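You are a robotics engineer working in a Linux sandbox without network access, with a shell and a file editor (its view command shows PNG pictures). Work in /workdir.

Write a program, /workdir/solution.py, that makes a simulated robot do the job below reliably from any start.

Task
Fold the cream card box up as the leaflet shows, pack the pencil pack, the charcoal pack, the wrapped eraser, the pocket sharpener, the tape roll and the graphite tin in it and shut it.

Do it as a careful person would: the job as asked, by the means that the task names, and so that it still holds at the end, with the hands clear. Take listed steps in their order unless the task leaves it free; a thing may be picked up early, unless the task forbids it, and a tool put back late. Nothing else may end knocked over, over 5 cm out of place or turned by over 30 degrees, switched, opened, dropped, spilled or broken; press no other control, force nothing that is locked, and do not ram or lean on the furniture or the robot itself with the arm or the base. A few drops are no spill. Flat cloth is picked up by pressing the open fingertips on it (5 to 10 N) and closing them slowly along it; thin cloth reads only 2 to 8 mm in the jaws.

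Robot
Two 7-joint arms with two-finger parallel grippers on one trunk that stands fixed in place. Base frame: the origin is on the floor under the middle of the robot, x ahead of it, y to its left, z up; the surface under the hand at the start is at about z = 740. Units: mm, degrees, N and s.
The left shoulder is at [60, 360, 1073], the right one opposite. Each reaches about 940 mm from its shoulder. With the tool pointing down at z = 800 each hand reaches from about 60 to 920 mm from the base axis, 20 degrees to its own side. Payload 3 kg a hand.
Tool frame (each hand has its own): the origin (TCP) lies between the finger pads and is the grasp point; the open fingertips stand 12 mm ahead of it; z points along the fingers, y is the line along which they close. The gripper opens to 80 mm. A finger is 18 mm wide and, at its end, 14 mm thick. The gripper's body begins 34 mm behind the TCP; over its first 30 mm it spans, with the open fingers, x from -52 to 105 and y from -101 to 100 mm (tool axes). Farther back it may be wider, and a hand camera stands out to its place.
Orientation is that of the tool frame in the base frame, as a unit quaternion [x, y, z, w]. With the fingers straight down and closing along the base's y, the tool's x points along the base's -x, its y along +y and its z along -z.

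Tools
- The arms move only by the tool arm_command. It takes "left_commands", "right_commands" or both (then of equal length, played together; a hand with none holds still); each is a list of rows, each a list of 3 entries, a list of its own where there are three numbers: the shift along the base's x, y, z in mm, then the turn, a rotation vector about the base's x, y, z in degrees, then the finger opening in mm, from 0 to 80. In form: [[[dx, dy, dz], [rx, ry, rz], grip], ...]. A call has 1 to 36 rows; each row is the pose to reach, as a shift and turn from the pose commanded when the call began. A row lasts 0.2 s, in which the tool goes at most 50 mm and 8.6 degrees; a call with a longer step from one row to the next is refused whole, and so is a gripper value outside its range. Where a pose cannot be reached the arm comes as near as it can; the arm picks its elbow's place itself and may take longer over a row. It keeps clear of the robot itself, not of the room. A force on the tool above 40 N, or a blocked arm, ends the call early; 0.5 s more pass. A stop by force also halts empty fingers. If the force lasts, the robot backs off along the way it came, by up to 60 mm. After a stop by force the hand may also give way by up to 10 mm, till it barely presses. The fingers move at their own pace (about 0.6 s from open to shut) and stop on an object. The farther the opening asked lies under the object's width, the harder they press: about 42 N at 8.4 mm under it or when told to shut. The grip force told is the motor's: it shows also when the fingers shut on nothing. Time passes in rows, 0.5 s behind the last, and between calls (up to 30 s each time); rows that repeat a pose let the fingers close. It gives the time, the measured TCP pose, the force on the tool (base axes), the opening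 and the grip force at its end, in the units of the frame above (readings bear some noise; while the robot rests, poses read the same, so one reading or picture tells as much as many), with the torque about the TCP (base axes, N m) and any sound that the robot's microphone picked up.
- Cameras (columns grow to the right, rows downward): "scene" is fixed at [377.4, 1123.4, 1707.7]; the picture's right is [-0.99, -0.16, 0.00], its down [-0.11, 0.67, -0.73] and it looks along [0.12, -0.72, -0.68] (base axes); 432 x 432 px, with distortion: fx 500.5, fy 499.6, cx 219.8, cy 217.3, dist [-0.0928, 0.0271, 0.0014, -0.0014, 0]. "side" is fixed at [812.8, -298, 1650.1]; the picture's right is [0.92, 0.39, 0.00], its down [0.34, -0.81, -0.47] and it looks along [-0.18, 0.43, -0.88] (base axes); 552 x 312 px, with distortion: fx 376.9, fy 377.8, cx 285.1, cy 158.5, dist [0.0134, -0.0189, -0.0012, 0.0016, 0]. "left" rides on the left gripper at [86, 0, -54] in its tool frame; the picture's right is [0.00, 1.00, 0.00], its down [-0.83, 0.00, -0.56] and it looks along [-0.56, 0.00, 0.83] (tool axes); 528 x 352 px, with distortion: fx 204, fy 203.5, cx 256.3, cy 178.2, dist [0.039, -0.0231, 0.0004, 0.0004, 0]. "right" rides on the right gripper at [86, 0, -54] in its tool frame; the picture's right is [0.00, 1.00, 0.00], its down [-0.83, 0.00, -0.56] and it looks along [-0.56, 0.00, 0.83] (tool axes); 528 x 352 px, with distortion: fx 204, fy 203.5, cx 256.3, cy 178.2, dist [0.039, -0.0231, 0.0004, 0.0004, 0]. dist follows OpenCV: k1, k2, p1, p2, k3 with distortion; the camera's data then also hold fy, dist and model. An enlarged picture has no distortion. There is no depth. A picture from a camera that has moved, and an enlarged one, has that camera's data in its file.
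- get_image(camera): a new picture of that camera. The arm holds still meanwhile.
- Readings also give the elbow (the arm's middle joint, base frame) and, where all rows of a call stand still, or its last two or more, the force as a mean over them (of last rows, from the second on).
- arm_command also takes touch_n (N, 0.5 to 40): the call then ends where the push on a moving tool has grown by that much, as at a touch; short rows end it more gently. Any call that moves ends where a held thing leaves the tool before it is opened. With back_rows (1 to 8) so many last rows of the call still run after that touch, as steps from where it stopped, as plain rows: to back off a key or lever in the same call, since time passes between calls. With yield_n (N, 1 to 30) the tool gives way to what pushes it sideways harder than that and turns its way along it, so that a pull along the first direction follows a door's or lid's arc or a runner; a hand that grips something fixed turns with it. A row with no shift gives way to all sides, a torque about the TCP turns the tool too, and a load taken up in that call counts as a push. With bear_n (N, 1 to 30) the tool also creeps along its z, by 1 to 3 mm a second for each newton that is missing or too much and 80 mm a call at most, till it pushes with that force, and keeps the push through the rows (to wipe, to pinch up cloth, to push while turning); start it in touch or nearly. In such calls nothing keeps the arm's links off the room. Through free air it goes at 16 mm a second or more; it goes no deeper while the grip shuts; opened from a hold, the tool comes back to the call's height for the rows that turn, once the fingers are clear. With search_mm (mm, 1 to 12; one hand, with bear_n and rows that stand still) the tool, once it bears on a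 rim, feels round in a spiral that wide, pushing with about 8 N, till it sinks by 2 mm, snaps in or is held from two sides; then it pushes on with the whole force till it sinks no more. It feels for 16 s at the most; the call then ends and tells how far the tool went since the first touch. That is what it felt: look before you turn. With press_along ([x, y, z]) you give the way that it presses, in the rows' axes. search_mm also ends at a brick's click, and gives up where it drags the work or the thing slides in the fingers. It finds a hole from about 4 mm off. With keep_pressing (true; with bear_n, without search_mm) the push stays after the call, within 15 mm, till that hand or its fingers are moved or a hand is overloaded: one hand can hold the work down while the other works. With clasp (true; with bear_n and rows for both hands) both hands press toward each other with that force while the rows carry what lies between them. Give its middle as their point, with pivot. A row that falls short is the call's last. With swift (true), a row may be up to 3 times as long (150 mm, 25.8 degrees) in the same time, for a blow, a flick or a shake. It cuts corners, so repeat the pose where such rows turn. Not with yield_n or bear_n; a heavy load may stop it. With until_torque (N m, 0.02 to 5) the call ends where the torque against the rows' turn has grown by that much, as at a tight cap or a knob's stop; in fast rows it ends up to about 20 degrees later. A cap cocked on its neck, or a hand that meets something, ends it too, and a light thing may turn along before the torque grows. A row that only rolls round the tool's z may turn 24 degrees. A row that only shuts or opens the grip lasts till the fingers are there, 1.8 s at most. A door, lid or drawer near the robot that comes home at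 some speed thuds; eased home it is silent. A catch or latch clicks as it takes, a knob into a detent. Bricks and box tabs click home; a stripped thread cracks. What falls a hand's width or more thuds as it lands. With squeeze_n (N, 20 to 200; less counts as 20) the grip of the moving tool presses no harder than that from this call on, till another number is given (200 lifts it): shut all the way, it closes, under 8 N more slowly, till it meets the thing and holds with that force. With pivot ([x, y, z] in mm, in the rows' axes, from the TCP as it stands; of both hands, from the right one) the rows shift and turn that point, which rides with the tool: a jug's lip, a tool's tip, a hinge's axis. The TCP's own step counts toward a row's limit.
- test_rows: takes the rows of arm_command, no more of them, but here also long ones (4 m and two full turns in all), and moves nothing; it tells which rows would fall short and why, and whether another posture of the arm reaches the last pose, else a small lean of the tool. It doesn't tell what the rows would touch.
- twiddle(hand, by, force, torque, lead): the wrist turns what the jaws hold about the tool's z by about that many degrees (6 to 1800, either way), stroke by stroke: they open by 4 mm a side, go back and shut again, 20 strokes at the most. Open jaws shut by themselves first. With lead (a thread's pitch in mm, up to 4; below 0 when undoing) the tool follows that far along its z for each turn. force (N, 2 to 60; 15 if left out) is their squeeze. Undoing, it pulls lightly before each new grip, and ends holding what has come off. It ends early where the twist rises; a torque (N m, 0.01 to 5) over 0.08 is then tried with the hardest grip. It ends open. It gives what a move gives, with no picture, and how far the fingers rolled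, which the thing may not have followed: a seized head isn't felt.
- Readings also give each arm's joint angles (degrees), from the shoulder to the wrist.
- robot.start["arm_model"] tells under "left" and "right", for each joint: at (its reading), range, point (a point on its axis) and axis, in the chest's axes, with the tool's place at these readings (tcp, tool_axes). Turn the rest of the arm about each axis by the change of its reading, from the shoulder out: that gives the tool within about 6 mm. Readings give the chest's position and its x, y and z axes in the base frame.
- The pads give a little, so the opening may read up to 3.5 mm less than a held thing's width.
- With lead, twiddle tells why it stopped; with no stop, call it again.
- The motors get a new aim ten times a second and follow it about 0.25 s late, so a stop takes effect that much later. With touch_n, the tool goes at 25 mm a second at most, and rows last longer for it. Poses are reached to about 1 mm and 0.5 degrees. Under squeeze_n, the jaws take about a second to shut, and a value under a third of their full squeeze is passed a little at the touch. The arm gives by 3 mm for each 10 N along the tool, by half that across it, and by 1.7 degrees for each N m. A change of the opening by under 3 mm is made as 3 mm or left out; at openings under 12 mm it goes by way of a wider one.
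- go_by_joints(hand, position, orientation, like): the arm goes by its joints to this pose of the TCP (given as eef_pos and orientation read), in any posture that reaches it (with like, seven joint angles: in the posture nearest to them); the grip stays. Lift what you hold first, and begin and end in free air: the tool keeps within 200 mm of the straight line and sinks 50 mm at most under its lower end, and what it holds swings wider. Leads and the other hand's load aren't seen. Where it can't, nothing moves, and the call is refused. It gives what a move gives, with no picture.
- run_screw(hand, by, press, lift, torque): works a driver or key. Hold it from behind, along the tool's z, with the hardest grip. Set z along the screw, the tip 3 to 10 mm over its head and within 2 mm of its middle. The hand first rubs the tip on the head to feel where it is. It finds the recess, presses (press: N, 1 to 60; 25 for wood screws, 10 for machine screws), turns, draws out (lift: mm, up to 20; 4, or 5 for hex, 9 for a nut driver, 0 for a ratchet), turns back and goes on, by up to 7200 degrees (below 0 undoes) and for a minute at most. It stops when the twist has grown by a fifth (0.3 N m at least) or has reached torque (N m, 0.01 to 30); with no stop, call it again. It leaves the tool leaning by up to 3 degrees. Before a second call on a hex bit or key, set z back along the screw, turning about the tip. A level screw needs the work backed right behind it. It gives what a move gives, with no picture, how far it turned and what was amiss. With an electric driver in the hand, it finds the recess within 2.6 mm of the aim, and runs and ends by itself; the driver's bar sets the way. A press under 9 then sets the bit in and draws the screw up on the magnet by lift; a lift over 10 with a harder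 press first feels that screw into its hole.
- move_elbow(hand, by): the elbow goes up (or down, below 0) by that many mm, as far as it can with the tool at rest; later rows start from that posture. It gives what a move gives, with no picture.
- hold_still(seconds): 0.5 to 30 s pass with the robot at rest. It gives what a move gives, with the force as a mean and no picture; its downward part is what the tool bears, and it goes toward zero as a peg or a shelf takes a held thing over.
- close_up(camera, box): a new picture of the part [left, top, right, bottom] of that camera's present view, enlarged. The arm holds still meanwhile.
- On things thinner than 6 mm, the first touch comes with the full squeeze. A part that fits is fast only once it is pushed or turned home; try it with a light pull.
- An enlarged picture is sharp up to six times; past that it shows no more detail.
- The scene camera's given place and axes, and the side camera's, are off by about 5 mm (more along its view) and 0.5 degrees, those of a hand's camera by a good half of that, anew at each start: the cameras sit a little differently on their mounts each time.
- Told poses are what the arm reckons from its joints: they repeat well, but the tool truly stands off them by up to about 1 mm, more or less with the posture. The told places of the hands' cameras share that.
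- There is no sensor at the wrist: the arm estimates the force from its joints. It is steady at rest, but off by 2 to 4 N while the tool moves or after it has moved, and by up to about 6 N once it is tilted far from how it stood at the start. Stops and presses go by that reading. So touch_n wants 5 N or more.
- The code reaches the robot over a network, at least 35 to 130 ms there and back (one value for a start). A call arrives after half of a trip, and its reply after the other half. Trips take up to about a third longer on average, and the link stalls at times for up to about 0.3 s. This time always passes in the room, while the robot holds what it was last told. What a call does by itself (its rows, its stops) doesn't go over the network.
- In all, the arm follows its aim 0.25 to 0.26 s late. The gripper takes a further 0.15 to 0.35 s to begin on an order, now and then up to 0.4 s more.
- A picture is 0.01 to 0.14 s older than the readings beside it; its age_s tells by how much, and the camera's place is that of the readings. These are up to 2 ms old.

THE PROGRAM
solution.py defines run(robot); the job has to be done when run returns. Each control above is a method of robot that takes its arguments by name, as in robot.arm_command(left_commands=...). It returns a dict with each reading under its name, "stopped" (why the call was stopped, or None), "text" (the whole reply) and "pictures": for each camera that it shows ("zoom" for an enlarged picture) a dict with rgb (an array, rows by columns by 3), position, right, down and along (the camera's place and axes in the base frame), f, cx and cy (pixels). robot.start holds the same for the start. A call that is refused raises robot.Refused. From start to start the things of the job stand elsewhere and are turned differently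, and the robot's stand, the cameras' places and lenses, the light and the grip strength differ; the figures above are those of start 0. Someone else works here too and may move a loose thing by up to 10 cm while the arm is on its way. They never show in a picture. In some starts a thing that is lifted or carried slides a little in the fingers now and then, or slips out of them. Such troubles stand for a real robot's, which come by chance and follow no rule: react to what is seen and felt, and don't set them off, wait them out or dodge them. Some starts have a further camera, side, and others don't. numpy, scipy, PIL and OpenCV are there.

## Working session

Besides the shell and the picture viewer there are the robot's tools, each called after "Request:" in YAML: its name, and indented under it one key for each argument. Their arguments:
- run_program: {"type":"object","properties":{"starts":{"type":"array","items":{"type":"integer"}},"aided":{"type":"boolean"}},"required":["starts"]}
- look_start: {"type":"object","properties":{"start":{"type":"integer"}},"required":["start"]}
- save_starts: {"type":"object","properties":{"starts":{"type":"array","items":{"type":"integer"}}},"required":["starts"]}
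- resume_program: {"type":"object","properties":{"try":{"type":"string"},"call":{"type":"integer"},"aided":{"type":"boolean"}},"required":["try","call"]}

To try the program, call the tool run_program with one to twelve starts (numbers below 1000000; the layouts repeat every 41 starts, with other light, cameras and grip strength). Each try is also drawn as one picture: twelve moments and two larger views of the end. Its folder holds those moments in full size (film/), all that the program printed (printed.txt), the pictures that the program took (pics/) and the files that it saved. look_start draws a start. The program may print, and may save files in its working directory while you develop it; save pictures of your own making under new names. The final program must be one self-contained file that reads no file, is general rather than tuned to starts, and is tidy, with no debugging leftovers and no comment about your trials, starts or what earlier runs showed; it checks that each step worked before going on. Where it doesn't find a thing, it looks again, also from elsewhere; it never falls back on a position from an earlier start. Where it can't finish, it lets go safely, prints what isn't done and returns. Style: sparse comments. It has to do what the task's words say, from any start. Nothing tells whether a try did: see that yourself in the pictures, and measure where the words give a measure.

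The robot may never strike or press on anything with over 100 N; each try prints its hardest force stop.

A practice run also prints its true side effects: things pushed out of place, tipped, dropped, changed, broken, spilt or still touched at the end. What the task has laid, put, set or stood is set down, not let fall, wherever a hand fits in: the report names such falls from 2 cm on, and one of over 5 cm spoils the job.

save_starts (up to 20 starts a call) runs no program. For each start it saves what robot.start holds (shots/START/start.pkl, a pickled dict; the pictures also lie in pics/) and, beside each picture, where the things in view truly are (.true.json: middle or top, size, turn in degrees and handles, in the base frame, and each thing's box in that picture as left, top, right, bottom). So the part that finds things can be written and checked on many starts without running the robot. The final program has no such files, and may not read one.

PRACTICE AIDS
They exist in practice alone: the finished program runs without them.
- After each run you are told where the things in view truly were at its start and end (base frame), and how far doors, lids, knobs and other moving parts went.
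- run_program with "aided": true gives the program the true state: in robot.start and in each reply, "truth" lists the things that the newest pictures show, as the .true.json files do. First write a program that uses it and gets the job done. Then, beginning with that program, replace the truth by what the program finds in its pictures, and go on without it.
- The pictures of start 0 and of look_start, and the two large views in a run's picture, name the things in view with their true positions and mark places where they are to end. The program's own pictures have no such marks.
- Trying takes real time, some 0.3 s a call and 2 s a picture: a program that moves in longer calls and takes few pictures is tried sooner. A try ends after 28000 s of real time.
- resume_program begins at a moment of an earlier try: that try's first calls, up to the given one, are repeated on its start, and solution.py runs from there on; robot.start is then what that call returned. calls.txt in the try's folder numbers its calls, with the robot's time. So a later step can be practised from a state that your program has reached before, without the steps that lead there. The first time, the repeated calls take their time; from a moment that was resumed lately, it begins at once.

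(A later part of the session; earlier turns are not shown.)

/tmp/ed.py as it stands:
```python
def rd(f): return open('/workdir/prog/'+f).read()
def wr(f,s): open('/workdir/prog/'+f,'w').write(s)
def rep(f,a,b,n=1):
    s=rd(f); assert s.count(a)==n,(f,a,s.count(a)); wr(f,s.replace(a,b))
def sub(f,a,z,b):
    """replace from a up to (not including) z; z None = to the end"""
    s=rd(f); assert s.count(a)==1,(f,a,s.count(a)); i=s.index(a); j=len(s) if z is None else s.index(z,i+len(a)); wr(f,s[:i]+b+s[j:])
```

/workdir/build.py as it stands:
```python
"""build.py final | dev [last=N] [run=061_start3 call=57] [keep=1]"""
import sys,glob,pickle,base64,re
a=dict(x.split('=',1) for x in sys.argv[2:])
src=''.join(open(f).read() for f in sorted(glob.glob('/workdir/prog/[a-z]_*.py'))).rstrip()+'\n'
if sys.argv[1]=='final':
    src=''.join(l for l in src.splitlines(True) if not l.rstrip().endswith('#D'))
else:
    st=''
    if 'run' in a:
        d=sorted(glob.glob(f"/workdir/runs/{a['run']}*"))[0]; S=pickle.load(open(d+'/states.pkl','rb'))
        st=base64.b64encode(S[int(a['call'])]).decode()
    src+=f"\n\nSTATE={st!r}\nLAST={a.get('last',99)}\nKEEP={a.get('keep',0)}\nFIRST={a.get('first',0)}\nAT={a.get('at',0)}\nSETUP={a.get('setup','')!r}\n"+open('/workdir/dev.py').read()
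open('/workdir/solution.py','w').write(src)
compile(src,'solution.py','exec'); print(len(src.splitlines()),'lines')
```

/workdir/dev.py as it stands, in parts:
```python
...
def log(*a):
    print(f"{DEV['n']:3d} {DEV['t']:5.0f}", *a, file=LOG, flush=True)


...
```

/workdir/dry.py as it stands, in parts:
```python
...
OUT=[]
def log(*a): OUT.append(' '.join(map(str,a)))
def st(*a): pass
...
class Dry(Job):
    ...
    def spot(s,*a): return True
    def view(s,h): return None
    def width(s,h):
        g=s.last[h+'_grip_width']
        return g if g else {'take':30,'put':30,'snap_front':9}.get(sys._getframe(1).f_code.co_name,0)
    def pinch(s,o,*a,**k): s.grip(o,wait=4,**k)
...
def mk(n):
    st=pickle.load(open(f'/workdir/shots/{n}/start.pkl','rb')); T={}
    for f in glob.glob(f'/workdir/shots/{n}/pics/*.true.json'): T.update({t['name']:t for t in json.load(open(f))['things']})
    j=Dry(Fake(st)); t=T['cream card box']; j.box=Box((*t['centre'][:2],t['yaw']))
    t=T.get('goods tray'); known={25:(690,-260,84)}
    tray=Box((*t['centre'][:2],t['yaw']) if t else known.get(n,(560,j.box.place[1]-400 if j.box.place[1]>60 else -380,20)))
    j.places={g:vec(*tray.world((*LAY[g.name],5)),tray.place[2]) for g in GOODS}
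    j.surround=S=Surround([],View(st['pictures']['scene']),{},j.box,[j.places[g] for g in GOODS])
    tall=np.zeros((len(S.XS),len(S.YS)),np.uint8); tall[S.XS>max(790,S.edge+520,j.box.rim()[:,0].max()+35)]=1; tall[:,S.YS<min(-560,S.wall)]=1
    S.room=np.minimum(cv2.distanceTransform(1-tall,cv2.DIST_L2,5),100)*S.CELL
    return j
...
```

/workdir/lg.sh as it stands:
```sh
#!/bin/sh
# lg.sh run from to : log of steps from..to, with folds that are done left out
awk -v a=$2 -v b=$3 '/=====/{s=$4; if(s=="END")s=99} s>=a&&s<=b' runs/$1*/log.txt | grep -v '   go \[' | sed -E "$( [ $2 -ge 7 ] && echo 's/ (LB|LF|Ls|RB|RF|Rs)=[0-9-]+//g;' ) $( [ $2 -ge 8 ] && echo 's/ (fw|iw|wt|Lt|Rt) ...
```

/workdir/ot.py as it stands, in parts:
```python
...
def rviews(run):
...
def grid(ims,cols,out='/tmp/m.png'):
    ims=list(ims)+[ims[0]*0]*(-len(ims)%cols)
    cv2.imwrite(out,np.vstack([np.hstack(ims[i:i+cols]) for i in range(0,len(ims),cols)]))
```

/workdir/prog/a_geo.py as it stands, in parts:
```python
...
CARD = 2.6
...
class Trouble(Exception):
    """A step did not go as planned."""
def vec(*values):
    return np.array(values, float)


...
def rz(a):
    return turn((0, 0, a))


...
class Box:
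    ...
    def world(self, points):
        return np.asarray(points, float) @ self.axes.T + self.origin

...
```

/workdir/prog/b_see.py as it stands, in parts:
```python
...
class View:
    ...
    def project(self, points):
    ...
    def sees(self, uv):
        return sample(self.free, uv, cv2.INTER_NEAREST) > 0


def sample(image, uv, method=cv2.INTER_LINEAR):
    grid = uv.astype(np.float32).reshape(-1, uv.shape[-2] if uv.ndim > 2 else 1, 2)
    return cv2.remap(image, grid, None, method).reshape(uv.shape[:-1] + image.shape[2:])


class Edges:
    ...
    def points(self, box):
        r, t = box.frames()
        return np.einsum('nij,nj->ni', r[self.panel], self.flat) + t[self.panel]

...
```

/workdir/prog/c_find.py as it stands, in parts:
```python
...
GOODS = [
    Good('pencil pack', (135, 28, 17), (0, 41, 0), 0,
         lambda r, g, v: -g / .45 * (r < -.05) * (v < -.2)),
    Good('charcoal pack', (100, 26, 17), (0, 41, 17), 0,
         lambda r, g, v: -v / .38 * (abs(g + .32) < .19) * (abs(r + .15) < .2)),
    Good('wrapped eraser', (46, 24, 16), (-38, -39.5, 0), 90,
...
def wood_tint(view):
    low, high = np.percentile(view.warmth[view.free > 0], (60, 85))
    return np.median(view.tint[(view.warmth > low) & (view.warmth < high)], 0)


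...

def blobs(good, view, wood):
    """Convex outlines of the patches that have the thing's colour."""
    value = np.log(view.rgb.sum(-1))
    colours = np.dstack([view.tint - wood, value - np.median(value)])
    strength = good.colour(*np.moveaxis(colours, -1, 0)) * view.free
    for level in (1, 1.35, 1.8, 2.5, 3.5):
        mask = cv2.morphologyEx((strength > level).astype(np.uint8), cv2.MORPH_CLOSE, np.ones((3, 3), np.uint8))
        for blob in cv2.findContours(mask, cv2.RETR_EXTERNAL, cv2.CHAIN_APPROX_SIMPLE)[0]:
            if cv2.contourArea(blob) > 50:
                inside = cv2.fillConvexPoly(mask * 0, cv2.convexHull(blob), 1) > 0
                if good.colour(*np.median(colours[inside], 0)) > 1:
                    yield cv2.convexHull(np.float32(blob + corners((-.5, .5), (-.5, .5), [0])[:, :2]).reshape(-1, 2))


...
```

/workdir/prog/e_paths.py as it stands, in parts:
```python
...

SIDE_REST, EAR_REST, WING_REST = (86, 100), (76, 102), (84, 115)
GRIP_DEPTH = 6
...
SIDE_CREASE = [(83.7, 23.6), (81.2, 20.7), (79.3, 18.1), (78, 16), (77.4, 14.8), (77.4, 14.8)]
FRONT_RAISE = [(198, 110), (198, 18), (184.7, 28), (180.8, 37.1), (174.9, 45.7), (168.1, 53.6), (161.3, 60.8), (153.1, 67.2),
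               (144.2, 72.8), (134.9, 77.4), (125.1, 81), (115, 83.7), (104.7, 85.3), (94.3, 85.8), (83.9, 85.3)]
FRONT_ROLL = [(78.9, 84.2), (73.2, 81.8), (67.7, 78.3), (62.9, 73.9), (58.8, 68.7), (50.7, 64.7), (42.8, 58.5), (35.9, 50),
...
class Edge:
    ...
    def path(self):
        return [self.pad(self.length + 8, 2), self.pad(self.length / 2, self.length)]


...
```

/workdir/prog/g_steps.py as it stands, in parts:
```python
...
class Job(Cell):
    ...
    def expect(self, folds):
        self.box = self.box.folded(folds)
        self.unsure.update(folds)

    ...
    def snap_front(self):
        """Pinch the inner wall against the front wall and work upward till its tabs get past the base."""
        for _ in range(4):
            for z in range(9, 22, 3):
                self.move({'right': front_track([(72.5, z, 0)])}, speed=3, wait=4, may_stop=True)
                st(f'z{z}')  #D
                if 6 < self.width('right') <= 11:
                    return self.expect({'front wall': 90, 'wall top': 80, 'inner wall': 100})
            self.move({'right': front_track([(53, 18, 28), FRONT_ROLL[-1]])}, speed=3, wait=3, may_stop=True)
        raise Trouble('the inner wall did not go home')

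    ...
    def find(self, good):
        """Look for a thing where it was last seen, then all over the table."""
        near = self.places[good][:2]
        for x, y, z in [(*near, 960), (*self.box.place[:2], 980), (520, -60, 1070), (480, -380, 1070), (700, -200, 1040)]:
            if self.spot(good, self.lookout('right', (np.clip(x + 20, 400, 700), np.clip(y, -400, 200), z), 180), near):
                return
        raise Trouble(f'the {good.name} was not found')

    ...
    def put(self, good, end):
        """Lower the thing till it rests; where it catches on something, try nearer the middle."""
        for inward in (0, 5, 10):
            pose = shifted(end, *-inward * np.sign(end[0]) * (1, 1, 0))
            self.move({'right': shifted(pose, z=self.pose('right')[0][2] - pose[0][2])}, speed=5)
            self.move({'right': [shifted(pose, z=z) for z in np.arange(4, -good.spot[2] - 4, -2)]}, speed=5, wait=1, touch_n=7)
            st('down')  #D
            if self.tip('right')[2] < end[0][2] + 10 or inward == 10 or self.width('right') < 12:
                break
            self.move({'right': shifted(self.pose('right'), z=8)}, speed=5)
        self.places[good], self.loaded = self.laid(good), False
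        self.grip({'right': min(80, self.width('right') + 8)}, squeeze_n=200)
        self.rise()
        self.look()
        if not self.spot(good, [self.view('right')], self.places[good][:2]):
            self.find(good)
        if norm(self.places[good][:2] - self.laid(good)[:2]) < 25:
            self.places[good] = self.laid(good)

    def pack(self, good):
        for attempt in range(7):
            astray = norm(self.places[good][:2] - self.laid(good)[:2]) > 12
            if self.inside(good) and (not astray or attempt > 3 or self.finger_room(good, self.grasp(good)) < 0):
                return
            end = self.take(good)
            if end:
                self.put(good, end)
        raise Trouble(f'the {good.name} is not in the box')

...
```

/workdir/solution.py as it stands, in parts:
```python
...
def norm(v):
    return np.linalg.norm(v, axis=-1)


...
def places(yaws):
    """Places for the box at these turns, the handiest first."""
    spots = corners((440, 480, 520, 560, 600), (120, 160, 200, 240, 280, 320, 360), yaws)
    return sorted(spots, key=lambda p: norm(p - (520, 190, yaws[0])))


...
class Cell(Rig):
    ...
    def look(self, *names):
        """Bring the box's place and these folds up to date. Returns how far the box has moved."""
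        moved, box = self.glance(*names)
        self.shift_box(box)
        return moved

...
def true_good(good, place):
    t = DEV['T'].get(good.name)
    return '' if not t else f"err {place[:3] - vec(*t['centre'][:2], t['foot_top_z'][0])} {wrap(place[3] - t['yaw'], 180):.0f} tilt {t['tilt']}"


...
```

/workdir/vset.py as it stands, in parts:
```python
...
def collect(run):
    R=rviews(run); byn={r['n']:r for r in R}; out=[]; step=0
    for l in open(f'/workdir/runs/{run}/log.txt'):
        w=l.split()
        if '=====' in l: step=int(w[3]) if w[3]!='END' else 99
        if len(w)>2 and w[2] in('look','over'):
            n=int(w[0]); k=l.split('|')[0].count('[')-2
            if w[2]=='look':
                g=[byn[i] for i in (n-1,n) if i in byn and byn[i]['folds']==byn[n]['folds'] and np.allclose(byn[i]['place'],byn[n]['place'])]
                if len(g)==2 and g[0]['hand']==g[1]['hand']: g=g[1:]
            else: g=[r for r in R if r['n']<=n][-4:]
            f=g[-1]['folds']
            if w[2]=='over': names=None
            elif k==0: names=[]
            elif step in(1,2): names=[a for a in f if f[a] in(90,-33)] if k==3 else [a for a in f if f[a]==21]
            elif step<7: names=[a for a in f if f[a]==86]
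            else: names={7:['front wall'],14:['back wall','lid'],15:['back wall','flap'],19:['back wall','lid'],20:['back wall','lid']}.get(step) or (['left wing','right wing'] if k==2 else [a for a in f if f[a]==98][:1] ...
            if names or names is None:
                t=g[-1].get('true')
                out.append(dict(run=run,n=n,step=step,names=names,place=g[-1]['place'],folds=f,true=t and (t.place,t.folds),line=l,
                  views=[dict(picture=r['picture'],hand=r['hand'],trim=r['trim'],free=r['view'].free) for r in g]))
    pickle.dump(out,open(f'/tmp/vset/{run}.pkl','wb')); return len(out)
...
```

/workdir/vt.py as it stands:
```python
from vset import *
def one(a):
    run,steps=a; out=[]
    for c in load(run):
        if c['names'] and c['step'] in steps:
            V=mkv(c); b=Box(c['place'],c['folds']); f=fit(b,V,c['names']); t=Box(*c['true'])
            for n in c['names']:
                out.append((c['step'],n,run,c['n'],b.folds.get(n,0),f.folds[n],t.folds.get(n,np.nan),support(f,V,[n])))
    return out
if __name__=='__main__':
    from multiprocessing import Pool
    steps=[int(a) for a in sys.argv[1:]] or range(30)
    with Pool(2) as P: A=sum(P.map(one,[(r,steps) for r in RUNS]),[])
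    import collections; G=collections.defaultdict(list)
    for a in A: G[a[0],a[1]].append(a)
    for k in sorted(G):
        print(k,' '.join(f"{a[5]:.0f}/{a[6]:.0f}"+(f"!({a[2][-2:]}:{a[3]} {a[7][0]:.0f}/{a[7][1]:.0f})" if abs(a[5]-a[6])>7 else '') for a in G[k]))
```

```bash
cd /workdir && ./lg.sh 066_start54 9 9 190; ./lg.sh 066_start48 7 7 170
```

```text
236 430 ===== 9 pack the charcoal pack (real 679 cpu 47)
236 430 stage 13 [-3 26 15 113 -10 42 32]
240 438 look [517.5 202.7 -13.8] [194.2 288] | box[1.6 -0.3]-0.2/0
241 438 spot charcoal pack [667.7 -243.1 745 165.8] 0.92 err [3.7 0.9 0] -1 tilt 0
243 440 spot charcoal pack [623 -246.9 745 165.9] 0.59 err [22 -3.9 0] -1 tilt 0
243 440 stage 13 [-4 21 15 122 -8 38 31]
248 444 look [517.5 202.7 -13.9] [190.2 288] | box[1.6 -0.3]-0.1/0
249 444 spot charcoal pack [603.1 -242.5 745 166.2] 0.93 err [2.1 0.5 0] -1 tilt 0
251 447 spot charcoal pack [603.7 -242.1 745 167.5] 0.92 err [2.7 0.9 0] 1 tilt 0
253 452 gripped L[-175.4 304 300.2][0.6 0 -0.1]80 R[189.6 -411.4 10.2][2 0.7 -0.5]25 box[1.6 -0.3]-0.1/0
256 463 >> arm_command stopped in row 12 (right hand): the force on the tool changed by as much as was asked; the commanded pose now lies on the row's line, as far along as the tool got
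256 463 down L[-175.4 304.1 300.2][-0.9 -0.1 -0.5]80 R[-0.9 41.6 25.4][1.7 -0.2 2.9]25 box[1.6 -0.3]-0.1/0
260 466 look [518.1 203.1 -13.8] [259.8 462] | box[1.1 -0.9]-0.2/0
261 466 spot charcoal pack [507.2 258.4 759.6 156.6] 0.63 err [-16.8 15.4 -0.4] -9 tilt 0
261 466 stage 35 [44 53 15 68 -14 61 84]
265 470 look [519.1 202.6 -13.6] [258.3 519] | box[0.1 -0.6]-0.4/0
266 470 spot charcoal pack [498.2 254.9 759.6 161.2] 0.73 err [-25.8 11.9 -0.4] -5 tilt 0
268 473 spot charcoal pack [493.3 261.9 759.6 158.4] 0.69 err [-30.7 18.9 -0.4] -8 tilt 0
269 475 >> arm_command stopped in row 8 (right hand): the force on the tool changed by as much as was asked; the commanded pose now lies on the row's line, as far along as the tool got
269 475 not taken
269 475 L[-175.8 304.4 300.2][-1.2 -1 0.4]80 R[-38.3 51.9 37.5][1.2 0.7 1.7]43 box[0.1 -0.6]-0.4/0
271 478 stage 35 [45 51 15 70 -13 61 83]
274 480 look [520.5 202.4 -13.5] [301.2 511] | box[-1.3 -0.7]-0.5/0
275 480 spot charcoal pack [496.1 258.6 759.6 159.8] 0.64 err [-27.9 14.6 -0.4] -6 tilt 0
277 483 spot charcoal pack [494.6 263.3 759.6 157.5] 0.65 err [-29.4 19.3 -0.4] -9 tilt 0
278 485 >> arm_command stopped in row 7 (right hand): the force on the tool changed by as much as was asked; the commanded pose now lies on the row's line, as far along as the tool got
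278 485 not taken
278 485 L[-176.5 304.8 300.2][-0.7 -1.5 -0.2]80 R[-39.5 53.4 37.8][1.9 -1.3 0.4]43 box[-1.3 -0.7]-0.5/0
280 488 stage 34 [45 52 15 69 -13 61 84]
284 490 look [520.7 202.7 -13.5] [275.8 517] | box[-1.5 -1.1]-0.5/0
285 490 spot charcoal pack [492.5 261.7 759.6 161] 0.66 err [-31.5 17.7 -0.4] -5 tilt 0
287 493 spot charcoal pack [495.7 258 759.6 161.8] 0.76 err [-28.3 14 -0.4] -4 tilt 0
289 498 gripped L[-176.7 304.3 300.2][-0.4 -0 -0.1]80 R[-36.7 47.3 26.5][1.1 0.5 0.4]25 box[-1.5 -1.1]-0.5/0
292 505 >> arm_command stopped in row 12 (right hand): the force on the tool changed by as much as was asked; the commanded pose now lies on the row's line, as far along as the tool got
292 505 down L[-176.7 304.2 300.2][0.1 0.4 0.1]80 R[0.2 40.9 26.5][-0.4 1.4 -0.4]25 box[-0.7 0.1]-0.5/0
296 508 look [518.3 203.6 -13.8] [261.9 443] | box[1.8 -0.1]-0.2/0
297 508 spot charcoal pack [559.1 238 759.6 -12.9] 0.72 err [-1.9 3 -0.4] 1 tilt 0
178 323 ===== 7 roll the front wall over (real 530 cpu 42)
178 323 stage 8 [28 28 15 111 -8 40 -119] [-39 8 45 145 -19 25 9]
183 332 look [560.3 201.2 -14] [298.2 525] | box[-1.7 1.4]-0.0/0
187 338 press L[-45.4 84.8 4.3][-2.6 3.3 27.6]79 R[-1 -141.1 132.8][0.3 0.2 1.1]80 box[-0.7 1.7]-0.0/0
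188 338 look [559.1 201.7 -14.1] [113.4 172] | box[0.6 1.5]0.1/0
193 347 pre L[-45.4 84.6 4.3][-1.4 3.2 27]79 R[-0.3 -133.2 2.2][-0.8 -10.9 6.5]80 box[-0.7 1.7]-0.0/0
195 356 lifted L[-45.3 84.8 4.3][-1.5 3.5 27.2]79 R[-0.5 -83 82.4][-0.9 -3.9 -0.9]80 box[-0.7 1.7]-0.0/0 fw=47 iw=10 wt=17
197 359 look [559.4 202.5 -14] fw=24 [91 143] [9.7 16] | box[0.4 0.6]-0.0/0 fw=21 wt=6
201 369 raised L[-45.2 84.5 4.3][-1.5 2.9 27.9]79 R[29.5 -108.9 86.4][1.2 -3.1 2.6]50 box[-0.7 1.7]-0.0/0 fw=85 iw=7 wt=15
202 376 rolled L[-45.1 84.6 4.4][-1.1 2.5 27.5]79 R[28.4 -63.6 10.6][-0.2 3.6 4.7]29 box[-0.7 1.7]-0.0/0 fw=90 iw=57 wt=98
204 379 z9 L[-45.4 83.5 4.9][0 1.3 17.3]80 R[28.7 -72.6 11.4][-3.6 -1.8 3.1]9 box[-0.5 0.7]-0.0/0 fw=90 iw=109 wt=71
208 386 d3 L[-46.7 183.2 110.8][0.4 -0.1 -0.4]80 R[28.7 -71.3 11.4][-3.2 -1.6 5.8]9 box[0.3 1.9]-0.0/0 fw=90 iw=108 wt=72
209 387 d6 L[-46.8 183.2 110.9][0.4 -0.1 -0.4]80 R[28.9 -70.7 11.3][-3.6 -1.9 10.9]9 box[0 2.9]-0.0/0 fw=90 iw=108 wt=72
210 389 d9 L[-46.9 183.1 111][0.3 -0.1 -0.4]80 R[28.9 -70.7 11][-5 -4.3 16.1]9 box[0 2.9]-0.0/0 fw=90 iw=105 wt=75
211 390 >> arm_command heard: click, click
211 390 d12 L[-47 183.1 111.1][0.3 -0.1 -0.4]80 R[29 -70.5 9.9][-5.8 -5.7 19.4]9 box[0 2.9]-0.0/0 fw=90 iw=100 wt=80
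216 395 look [559.9 202.8 -14.3] fw=89 iw=100 wt=80 [245.6 518] [2.3 41] | box[0.8 1.5]0.3/0 fw=90 iw=99 wt=80
```

```bash
cd /workdir && cat > /tmp/v.py <<'E'
from ot import *
import zlib
R=rviews('066_start54')
W=wood_tint([r for r in R if r['hand']=='right'][0]['view'])
g=GOODS[1]; ims=[]
for r in R:
    if r['n'] in (261,266,268,297):
        v=r['view']; value=np.log(v.rgb.sum(-1)); col=np.dstack([v.tint-W,value-np.median(value)])
        s=g.colour(*np.moveaxis(col,-1,0))*v.free
        im=r['picture']['rgb'][...,::-1].copy()
        t=r['truth'][g.name]; pl=vec(*t['centre'][:2],t['foot_top_z'][0],t['yaw'])
        cv2.polylines(im,[cv2.convexHull(v.project(g.points(pl)).astype(np.int32))],True,(0,255,0),1)
        ims+=[im,cv2.applyColorMap(np.clip(s*60,0,255).astype(np.uint8),cv2.COLORMAP_JET)]
        t=r['truth'][GOODS[0].name]; p2=vec(*t['centre'][:2],t['foot_top_z'][0],t['yaw'])
        for nm,p in (('char',pl[:3]+rz(pl[3])@(40,0,17)),('penc',p2[:3]+rz(p2[3])@(62,0,17)),('penc',p2[:3]+rz(p2[3])@(-62,0,17))):
            u=v.project(p).round().astype(int)
            if 0<=u[1]<352 and 0<=u[0]<528: print(r['n'],nm,np.round(col[u[1],u[0]],2).tolist(),v.rgb[u[1],u[0]]-5)
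grid(ims,2)
E
python3 /tmp/v.py
```

```text
261 char [-0.14000000059604645, -0.38999998569488525, -1.6200000047683716] [31.  28.  28.8]
261 penc [-0.2800000011920929, -0.9100000262260437, -1.9199999570846558] [14.6 15.6 30.5]
261 penc [-0.1599999964237213, -0.5699999928474426, -1.4600000381469727] [33.9 31.6 39.6]
266 char [-0.10999999940395355, -0.38999998569488525, -1.5399999618530273] [32.  27.8 28.4]
266 penc [-0.2800000011920929, -0.8500000238418579, -2.1600000858306885] [ 9.8 10.6 20.3]
266 penc [-0.10999999940395355, -0.3700000047683716, -1.5499999523162842] [32.  27.8 28. ]
268 char [-0.11999999731779099, -0.3700000047683716, -1.649999976158142] [24.8 21.9 21.9]
268 penc [-0.3100000023841858, -0.8399999737739563, -2.309999942779541] [ 6.4  7.3 14.7]
268 penc [-0.15000000596046448, -0.33000001311302185, -0.7699999809265137] [66.9 61.7 58.9]
297 char [-0.11999999731779099, -0.3799999952316284, -1.3700000047683716] [41.6 36.9 37.4]
297 penc [-0.30000001192092896, -0.9599999785423279, -1.5800000429153442] [21.4 23.4 46.3]
297 penc [-0.1599999964237213, -0.3400000035762787, -0.30000001192092896] [129.2 120.1 116. ]
```

View /tmp/m.png

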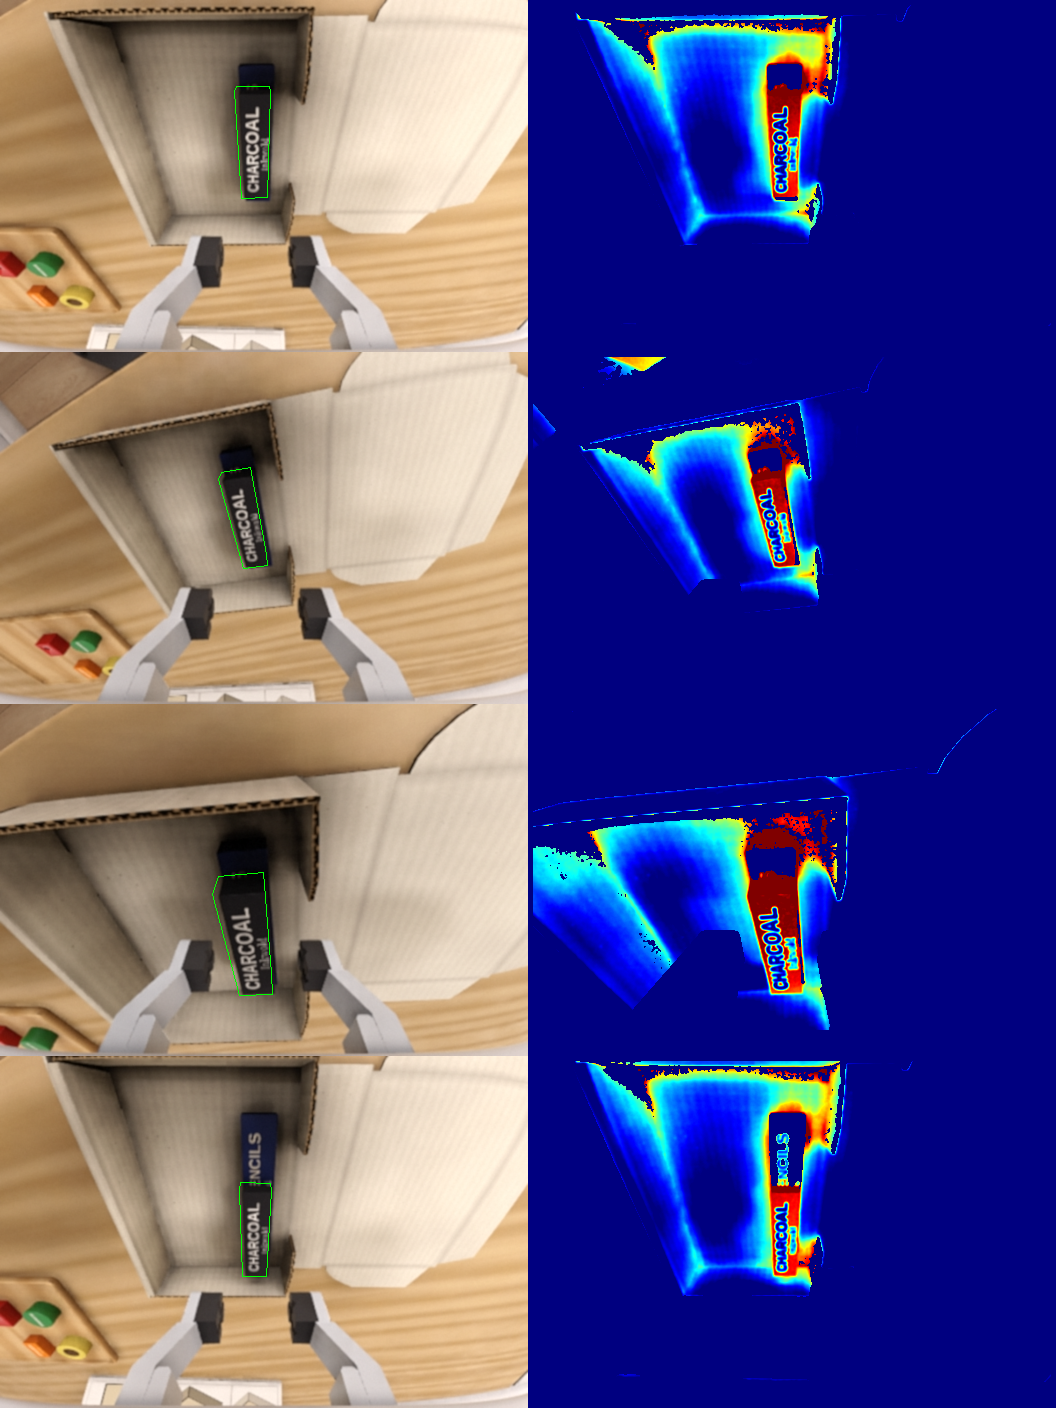

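```bash
cd /workdir && python3 - <<'E'
exec(open('/tmp/ed.py').read())
rep('c_find.py','''def blobs(good, view, wood):
    """Convex outlines of the patches that have the thing's colour."""
    value = np.log(view.rgb.sum(-1))
    colours = np.dstack([view.tint - wood, value - np.median(value)])
    strength = good.colour(*np.moveaxis(colours, -1, 0)) * view.free
''','''def against_wood(view, wood):
    value = np.log(view.rgb.sum(-1))
    return np.dstack([view.tint - wood, value - np.median(value)])


def covered(good, view, wood, place):
    """The share of the thing's top at this place that shows its colour."""
    top = (good.points(place)[1::2] - place[:3]) * vec(*[(k, k, 1) for k in (.65, .8, .9)])[:, None]
    uv = view.project(np.linspace(top, np.roll(top, 1, 1), 8).reshape(-1, 3) + place[:3])
    return np.mean((good.colour(*sample(against_wood(view, wood), uv).T) > 1) & view.sees(uv))


def blobs(good, view, wood):
    """Convex outlines of the patches that have the thing's colour."""
    colours = against_wood(view, wood)
    strength = good.colour(*np.moveaxis(colours, -1, 0)) * view.free
''')
rep('e_paths.py',"FRONT_RAISE = [(198, 110), (198, 18), (184.7, 28), (180.8, 37.1), (174.9, 45.7), (168.1, 53.6), (161.3, 60.8), (153.1, 67.2),\n               (144.2, 72.8),",
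"FRONT_RAISE = [(198, 110), (198, 18), (185, 18), (181, 26), (177.3, 34), (172.8, 43), (167.3, 52), (161, 60.3),\n               (153.1, 67.2), (144.2, 72.8),")
rep('g_steps.py','''                if 6 < self.width('right') <= 11:
''','''                if self.width('right') < 2:
                    self.expect({'front wall': 21, 'wall top': 7, 'inner wall': 0})
                    raise Trouble('the finger went past the front wall')
                if 6 < self.width('right') <= 11:
''')
E
cat > /tmp/v.py <<'E'
from ot import *
import collections
A=collections.defaultdict(list); B=collections.defaultdict(list)
for d in sorted(glob.glob('runs/06[36]_start*')):
    run=os.path.basename(d); R=rviews(run); W=wood_tint([r for r in R if r['hand']=='right'][0]['view']); byn={r['n']:r for r in R}
    down=False
    for l in open(d+'/log.txt'):
        w=l.split()
        if w[2:3]==['down']: down=True
        if down and w[2:3]==['spot']:
            down=False; r=byn[int(w[0])]; g=[g for g in GOODS if g.name in l][0]; b=r['box']
            laid=vec(*b.world(g.spot+(0,0,CARD)),b.place[2]); A[g.name].append(round(covered(g,r['view'],W,laid),2))
            B[g.name].append(round(max(covered(g,r['view'],W,laid+(*(rz(a)[:2,0]*25),0,0)) for a in (b.place[2]+90,b.place[2]-90)),2))
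            for o in GOODS[GOODS.index(g)+1:][:1]: B[o.name+' absent'].append(round(covered(o,r['view'],W,vec(*b.world(o.spot+(0,0,CARD)),b.place[2])),2))
for k in A: print(k,*A[k])
for k in B: print('  off',k,*B[k])
E
python3 /tmp/v.py
```

```text
pencil pack 0.93 0.96 0.97 0.79 0.93 0.94 0.99 0.96 0.93 0.83 0.78 0.94 0.93 0.96 0.96
charcoal pack 0.91 0.97 0.93 0.86 0.9 0.86 0.91 0.97 0.86 0.88 0.85 0.86 0.85 0.64 0.92 0.97
wrapped eraser 0.55 0.72 0.74 0.65 0.76 0.78 0.33 0.86 0.73 0.91 0.34 0.44 0.75 0.64 0.62
pocket sharpener 0.98 0.94 1.0 0.99 0.98 0.95 1.0 1.0 0.9 0.98 0.9 0.98 0.95 1.0 1.0
tape roll 1.0 1.0 1.0 0.91 0.99 1.0 1.0 1.0 0.96 0.94 1.0 0.98 1.0 1.0 0.98
graphite tin 0.98 0.99 0.91 0.93 1.0 0.91 0.95 0.99 0.98 0.99 0.98 0.95 0.99 0.94 0.99
  off pencil pack 0.22 0.21 0.21 0.28 0.21 0.21 0.21 0.21 0.21 0.26 0.22 0.21 0.21 0.21 0.21
  off charcoal pack absent 0.17 0.12 0.02 0.21 0.11 0.11 0.04 0.16 0.08 0.06 0.17 0.08 0.15 0.07 0.05
  off charcoal pack 0.42 0.48 0.32 0.41 0.52 0.46 0.52 0.35 0.56 0.4 0.34 0.9 0.5 0.56 0.39 0.73
  off wrapped eraser absent 0.0 0.0 0.0 0.0 0.0 0.0 0.0 0.0 0.0 0.0 0.0 0.0 0.0 0.0 0.0 0.0
  off wrapped eraser 0.09 0.0 0.17 0.38 0.0 0.0 0.21 0.06 0.08 0.09 0.1 0.16 0.0 0.07 0.0
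  off pocket sharpener absent 0.0 0.0 0.0 0.0 0.0 0.0 0.0 0.0 0.0 0.0 0.0 0.0 0.0 0.0 0.0
  off pocket sharpener 0.29 0.32 0.39 0.33 0.35 0.43 0.34 0.41 0.33 0.41 0.35 0.21 0.36 0.36 0.34
  off tape roll absent 0.0 0.0 0.0 0.0 0.0 0.0 0.0 0.0 0.0 0.0 0.0 0.0 0.0 0.0 0.0
  off tape roll 0.32 0.3 0.27 0.29 0.3 0.28 0.27 0.28 0.28 0.4 0.3 0.42 0.31 0.28 0.28
  off graphite tin absent 0.0 0.0 0.0 0.0 0.0 0.0 0.0 0.0 0.0 0.0 0.0 0.0 0.0 0.0 0.0
  off graphite tin 0.34 0.33 0.36 0.36 0.33 0.35 0.33 0.33 0.32 0.33 0.34 0.33 0.34 0.35 0.32
```

```bash
cd /workdir && python3 - <<'E'
exec(open('/tmp/ed.py').read())
sub('g_steps.py',"""        self.look()
        if not self.spot(good, [self.view('right')], self.places[good][:2]):
            self.find(good)
""","    def pack(self",'''        self.look()
        view, laid = self.view('right'), self.laid(good)
        log('  covered', covered(good, view, self.woods['right'], laid).round(2), true_good(good, laid))  #D
        if covered(good, view, self.woods['right'], laid) < .6 and not self.spot(good, [view], laid[:2]):
            self.find(good)
        if norm(self.places[good][:2] - laid[:2]) < 25:
            self.places[good] = laid

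''')
rep('e_paths.py',"(86, 100), (76, 102), (84, 115)","(86, 100), (81, 102), (84, 115)")
E
sed -i "s/{'take':30,'put':30,'snap_front':9}/{'take':30,'put':30,'snap_front':9}/; s/^def log(\*a): OUT/def covered(*a): return np.float64(1)\ndef log(*a): OUT/; s/j=Dry(Fake(st));/j=Dry(Fake(st)); j.woods={'right':0};/" dry.py
python3 build.py final && python3 - <<'E'
import ast,re,collections
s=open('/workdir/solution.py').read(); t=ast.parse(s)
names=[n.name for n in ast.walk(t) if isinstance(n,(ast.FunctionDef,ast.ClassDef))]+[x.id for n in t.body if isinstance(n,ast.Assign) for g in n.targets for x in ast.walk(g) if isinstance(x,ast.Name)]
print([n for n in set(names) if len(re.findall(r'\b'+n+r'\b',s))<2])
print([(i+1,len(l)) for i,l in enumerate(s.splitlines()) if len(l)>125])
E
python3 -m pyflakes solution.py 2>&1 | head
OMP_NUM_THREADS=1 LAST=3 timeout 400 python3 dry.py -v 5 12 17 18 20 21 22 23 26 27 28 29 30 31 32 33 34 36 37 38 39 | grep "edge\|shove" | cut -c1-120
```

```text
1732 lines
[]
[(838, 128), (979, 128), (1117, 127), (1259, 126), (1490, 126), (1491, 129), (1523, 128), (1532, 127), (1590, 131), (1611, 129), (1704, 126)]
python3.13: No module named pyflakes
5 edge 282 t 124 cpu 6  
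12 edge 297 t 122 cpu 7  
17 edge 377 t 147 cpu 7 >520,200,-90 
18 edge 332 t 114 cpu 6  
20 edge 432 t 145 cpu 14  
  shove [-50.   0.   0.] [551.1 139.6  -3. ] 7.6
21 edge 392 t 115 cpu 7  
22 edge 382 t 164 cpu 17 >520,200,-90 
  shove [-130.    0.    0.] [506.  48.   0.] 7.1
23 edge 332 t 143 cpu 7 >520,200,-90 
26 edge 267 t 120 cpu 7  
27 edge 367 t 145 cpu 8 >520,200,-90 
28 edge 267 t 118 cpu 7  
29 edge 292 t 114 cpu 7  
30 edge 222 t 134 cpu 8 >480,200,-90 
31 edge 377 t 115 cpu 7  
32 edge 277 t 118 cpu 6  
33 edge 322 t 144 cpu 8 >520,200,-90 
34 edge 302 t 126 cpu 6  
36 edge 287 t 133 cpu 6 >520,200,-90 
37 edge 222 t 117 cpu 7  
38 edge 317 t 136 cpu 9 >480,200,-90 
39 edge 392 t 135 cpu 7 >520,200,-90 
```

```bash
cd /workdir && python3 build.py dev keep=1
```

```text
1927 lines
```

Request:
run_program:
  starts: [61,63,58,64,68,71,74,77,79,80,62,78]
  aided: true

```text
start 61: the program ran to its end; ended at 967 s after 503 calls; force stops 1, the hardest at 40 N; side effects: none; picture: runs/067_start61/film.png
truly, at the start (base frame, mm): cream card box middle [601.0, 137.0, 741.0], turned -3.0 degrees; pencil pack middle [618.0, -146.0, 753.0], turned 26.0 degrees; cream card box inside top [601.0, 139.0, 743.0], turned -3.0 degrees; charcoal pack middle [636.0, -206.0, 753.0], turned 26.0 degrees; wrapped eraser middle [628.0, -277.0, 753.0], turned 26.0 degrees; pocket sharpener middle [715.0, -236.0, 755.0], turned 26.0 degrees; tape roll middle [656.0, -335.0, 754.0], turned 26.0 degrees; graphite tin middle [742.0, -294.0, 754.0], turned 26.0 degrees; cream card box front wall middle [596.0, 37.0, 741.0], turned to -0.0 degrees (shut 90.0, open 0.0); cream card box left side middle [476.0, 144.0, 741.0], turned to 0.0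 degrees (shut 90.0, open 0.0); cream card box wall top middle [594.0, 10.0, 741.0], turned to -0.0 degrees (shut 90.0, open 0.0); cream card box back wall middle [607.0, 237.0, 741.0], turned to -0.0 degrees (shut 90.0, open 0.0); cream card box left front ear middle [471.0, 42.0, 741.0], turned to -0.0 degrees (shut 90.0, open 0.0); cream card box inner wall middle [593.0, -16.0, 741.0], turned to -0.0 degrees (shut 90.0, open 0.0); cream card box left back ear middle [482.0, 243.0, 741.0], turned to 0.0 degrees (shut 90.0, open 0.0); cream card box right side middle [726.0, 130.0, 741.0], turned to 0.0 degrees (shut 90.0, open 0.0)
truly, at the end (base frame, mm): cream card box middle [517.0, 196.0, 741.0], turned 0.0 degrees; pencil pack middle [516.0, 236.0, 751.0], turned 0.0 degrees; cream card box inside top [517.0, 197.0, 743.0], turned 0.0 degrees; charcoal pack middle [517.0, 235.0, 768.0], turned 1.0 degrees; wrapped eraser middle [481.0, 154.0, 751.0], turned 1.0 degrees; pocket sharpener middle [552.0, 156.0, 753.0], turned -2.0 degrees; tape roll middle [477.0, 194.0, 752.0], turned 1.0 degrees; graphite tin middle [551.0, 192.0, 752.0], turned -1.0 degrees; cream card box wall top middle [517.0, 122.0, 789.0], turned to 79.3 degrees (shut 90.0, open 0.0); cream card box front wall middle [517.0, 119.0, 765.0], turned to 89.5 degrees (shut 90.0, open 0.0); cream card box inner wall middle [517.0, 126.0, 767.0], turned to 99.7 degrees (shut 90.0, open 0.0); cream card box lid flap middle [517.0, 131.0, 764.0], turned to 84.9 degrees (shut 90.0, open 0.0); cream card box right front ear middle [590.0, 123.0, 765.0], turned to 89.6 degrees (shut 90.0, open 0.0); cream card box left front ear middle [445.0, 122.0, 765.0], turned to 89.6 degrees (shut 90.0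, open 0.0); cream card box back wall middle [517.0, 273.0, 765.0], turned to 87.5 degrees (shut 90.0, open 0.0); cream card box right back ear middle [592.0, 269.0, 765.0], turned to 89.4 degrees (shut 90.0, open 0.0)
truly, parts that move: cream card box front wall turns from 90 (shut) to 0 (open) degrees: -0 at the start, -0 to 90.5 on the way, 89.5 at the end; cream card box left side turns from 90 (shut) to 0 (open) degrees: 0 at the start, 0 to 156.5 on the way, 90 at the end; cream card box wall top turns from 90 (shut) to 0 (open) degrees: -0 at the start, -0 to 97.8 on the way, 79.3 at the end; cream card box back wall turns from 90 (shut) to 0 (open) degrees: -0 at the start, -0.9 to 90.6 on the way, 87.5 at the end; cream card box left front ear turns from 90 (shut) to 0 (open) degrees: -0 at the start, -62.2 to 151.7 on the way, 89.6 at the end; cream card box inner wall turns from 90 (shut) to 0 (open) degrees: -0 at the start, -0 to 108.7 on the way, 99.7 at the end; cream card box left back ear turns from 90 (shut) to 0 (open) degrees: 0 at the start, -64.3 to 152.3 on the way, 89.4 at the end; cream card box right side turns from 90 (shut) to 0 (open) degrees: 0 at the start, 0 to 157.6 on the way, 90 at the end

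start 63: the program ran to its end; ended at 1031 s after 541 calls; force stops 0; side effects: none; picture: runs/067_start63/film.png
truly, at the start (base frame, mm): cream card box middle [636.0, 48.0, 741.0], turned 0.0 degrees; pencil pack middle [560.0, -421.0, 753.0], turned 178.0 degrees; cream card box inside top [636.0, 50.0, 743.0], turned 0.0 degrees; charcoal pack middle [571.0, -359.0, 753.0], turned 178.0 degrees; wrapped eraser middle [611.0, -299.0, 753.0], turned 178.0 degrees; pocket sharpener middle [515.0, -296.0, 755.0], turned 178.0 degrees; tape roll middle [613.0, -235.0, 754.0], turned 178.0 degrees; graphite tin middle [517.0, -232.0, 754.0], turned 178.0 degrees; cream card box left side middle [511.0, 49.0, 741.0], turned to 0.0 degrees (shut 90.0, open 0.0); cream card box left back ear middle [512.0, 149.0, 741.0], turned to 0.0 degrees (shut 90.0, open 0.0); cream card box left front ear middle [511.0, -53.0, 741.0], turned to -0.0 degrees (shut 90.0, open 0.0); goods tray middle [562.0, -326.0, 746.0], turned 178.0 degrees; cream card box back wall middle [637.0, 148.0, 741.0], turned to -0.0 degrees (shut 90.0, open 0.0); cream card box front wall middle [636.0, -52.0, 741.0], turned to -0.0 degrees (shut 90.0, open 0.0); cream card box left lid wing middle [523.0, 247.0, 741.0], turned to 0.0 degrees (shut 90.0, open 0.0); cream card box wall top middle [635.0, -79.0, 741.0], turned to -0.0 degrees (shut 90.0, open 0.0)
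truly, at the end (base frame, mm): cream card box middle [520.0, 198.0, 741.0], turned -15.0 degrees; pencil pack middle [540.0, 232.0, 751.0], turned 167.0 degrees; cream card box inside top [521.0, 199.0, 743.0], turned -15.0 degrees; charcoal pack middle [535.0, 232.0, 768.0], turned 166.0 degrees; wrapped eraser middle [477.0, 161.0, 751.0], turned 168.0 degrees; pocket sharpener middle [549.0, 148.0, 753.0], turned 165.0 degrees; tape roll middle [487.0, 198.0, 752.0], turned 168.0 degrees; graphite tin middle [558.0, 183.0, 752.0], turned 167.0 degrees; cream card box wall top middle [501.0, 127.0, 789.0], turned to 80.2 degrees (shut 90.0, open 0.0); cream card box front wall middle [501.0, 123.0, 765.0], turned to 89.5 degrees (shut 90.0, open 0.0); cream card box inner wall middle [502.0, 130.0, 767.0], turned to 98.8 degrees (shut 90.0, open 0.0); cream card box lid flap middle [504.0, 135.0, 763.0], turned to 84.8 degrees (shut 90.0, open 0.0); cream card box right front ear middle [571.0, 108.0, 765.0], turned to 89.6 degrees (shut 90.0, open 0.0); cream card box left front ear middle [432.0, 145.0, 765.0], turned to 89.6 degrees (shut 90.0, open 0.0); cream card box back wall middle [541.0, 273.0, 765.0], turned to 87.5 degrees (shut 90.0, open 0.0); cream card box left back ear middle [467.0, 288.0, 765.0], turned to 89.4 degrees (shut 90.0, open 0.0)
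truly, parts that move: cream card box left side turns from 90 (shut) to 0 (open) degrees: 0 at the start, 0 to 157.3 on the way, 90.1 at the end; cream card box left back ear turns from 90 (shut) to 0 (open) degrees: 0 at the start, -65.5 to 151.8 on the way, 89.4 at the end; cream card box left front ear turns from 90 (shut) to 0 (open) degrees: -0 at the start, -63.5 to 151 on the way, 89.6 at the end; cream card box back wall turns from 90 (shut) to 0 (open) degrees: -0 at the start, -0.9 to 90.6 on the way, 87.5 at the end; cream card box front wall turns from 90 (shut) to 0 (open) degrees: -0 at the start, -0 to 90.5 on the way, 89.5 at the end; cream card box left lid wing turns from 90 (shut) to 0 (open) degrees: 0 at the start, 0 to 159.5 on the way, 91.8 at the end; cream card box wall top turns from 90 (shut) to 0 (open) degrees: -0 at the start, -0 to 97.7 on the way, 80.2 at the end; cream card box lid turns from 90 (shut) to 0 (open) degrees: 0 at the start, -1.2 to 94.8 on the way, 94.8 at the end

start 58: the program ran to its end; ended at 945 s after 493 calls; force stops 0; side effects: none; picture: runs/067_start58/film.png
truly, at the start (base frame, mm): cream card box middle [578.0, 221.0, 741.0], turned -43.0 degrees; pencil pack middle [753.0, -231.0, 753.0], turned -113.0 degrees; cream card box inside top [579.0, 222.0, 743.0], turned -43.0 degrees; charcoal pack middle [699.0, -198.0, 753.0], turned -113.0 degrees; wrapped eraser middle [658.0, -139.0, 753.0], turned -113.0 degrees; pocket sharpener middle [621.0, -228.0, 755.0], turned -113.0 degrees; tape roll middle [599.0, -114.0, 754.0], turned -113.0 degrees; graphite tin middle [562.0, -203.0, 754.0], turned -113.0 degrees; cream card box front wall middle [510.0, 147.0, 741.0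], turned to -0.0 degrees (shut 90.0, open 0.0); cream card box wall top middle [492.0, 127.0, 741.0], turned to -0.0 degrees (shut 90.0, open 0.0); cream card box inner wall middle [474.0, 108.0, 741.0], turned to -0.0 degrees (shut 90.0, open 0.0); cream card box left front ear middle [417.0, 230.0, 741.0], turned to -0.0 degrees (shut 90.0, open 0.0); cream card box left side middle [486.0, 306.0, 741.0], turned to 0.0 degrees (shut 90.0, open 0.0); goods tray middle [665.0, -194.0, 746.0], turned -113.0 degrees; cream card box right front ear middle [601.0, 61.0, 741.0], turned to -0.0 degrees (shut 90.0, open 0.0); cream card box back wall middle [646.0, 295.0, 741.0], turned to -0.0 degrees (shut 90.0, open 0.0)
truly, at the end (base frame, mm): cream card box middle [516.0, 197.0, 741.0], turned -14.0 degrees; pencil pack middle [522.0, 237.0, 751.0], turned 166.0 degrees; cream card box inside top [516.0, 199.0, 743.0], turned -14.0 degrees; charcoal pack middle [523.0, 237.0, 768.0], turned 166.0 degrees; wrapped eraser middle [469.0, 163.0, 751.0], turned 168.0 degrees; pocket sharpener middle [541.0, 149.0, 753.0], turned 164.0 degrees; tape roll middle [479.0, 203.0, 752.0], turned 171.0 degrees; graphite tin middle [550.0, 185.0, 752.0], turned 167.0 degrees; cream card box wall top middle [498.0, 126.0, 789.0], turned to 79.3 degrees (shut 90.0, open 0.0); cream card box front wall middle [497.0, 122.0, 765.0], turned to 89.5 degrees (shut 90.0, open 0.0); cream card box inner wall middle [499.0, 129.0, 767.0], turned to 99.7 degrees (shut 90.0, open 0.0); cream card box lid flap middle [500.0, 134.0, 763.0], turned to 84.8 degrees (shut 90.0, open 0.0); cream card box right front ear middle [568.0, 108.0, 765.0], turned to 89.6 degrees (shut 90.0, open 0.0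); cream card box left front ear middle [428.0, 144.0, 765.0], turned to 89.6 degrees (shut 90.0, open 0.0); cream card box back wall middle [535.0, 272.0, 765.0], turned to 87.5 degrees (shut 90.0, open 0.0); cream card box left back ear middle [461.0, 287.0, 765.0], turned to 89.4 degrees (shut 90.0, open 0.0)
truly, parts that move: cream card box front wall turns from 90 (shut) to 0 (open) degrees: -0 at the start, -0.1 to 90.5 on the way, 89.5 at the end; cream card box wall top turns from 90 (shut) to 0 (open) degrees: -0 at the start, -0 to 97.9 on the way, 79.3 at the end; cream card box inner wall turns from 90 (shut) to 0 (open) degrees: -0 at the start, -0 to 108.6 on the way, 99.7 at the end; cream card box left front ear turns from 90 (shut) to 0 (open) degrees: -0 at the start, -61.1 to 152 on the way, 89.6 at the end; cream card box left side turns from 90 (shut) to 0 (open) degrees: 0 at the start, 0 to 156.8 on the way, 90.1 at the end; cream card box right front ear turns from 90 (shut) to 0 (open) degrees: -0 at the start, -63.7 to 151.6 on the way, 89.6 at the end; cream card box back wall turns from 90 (shut) to 0 (open) degrees: -0 at the start, -1.9 to 90.6 on the way, 87.5 at the end; cream card box left back ear turns from 90 (shut) to 0 (open) degrees: 0 at the start, -65.3 to 151.6 on the way, 89.4 at the end

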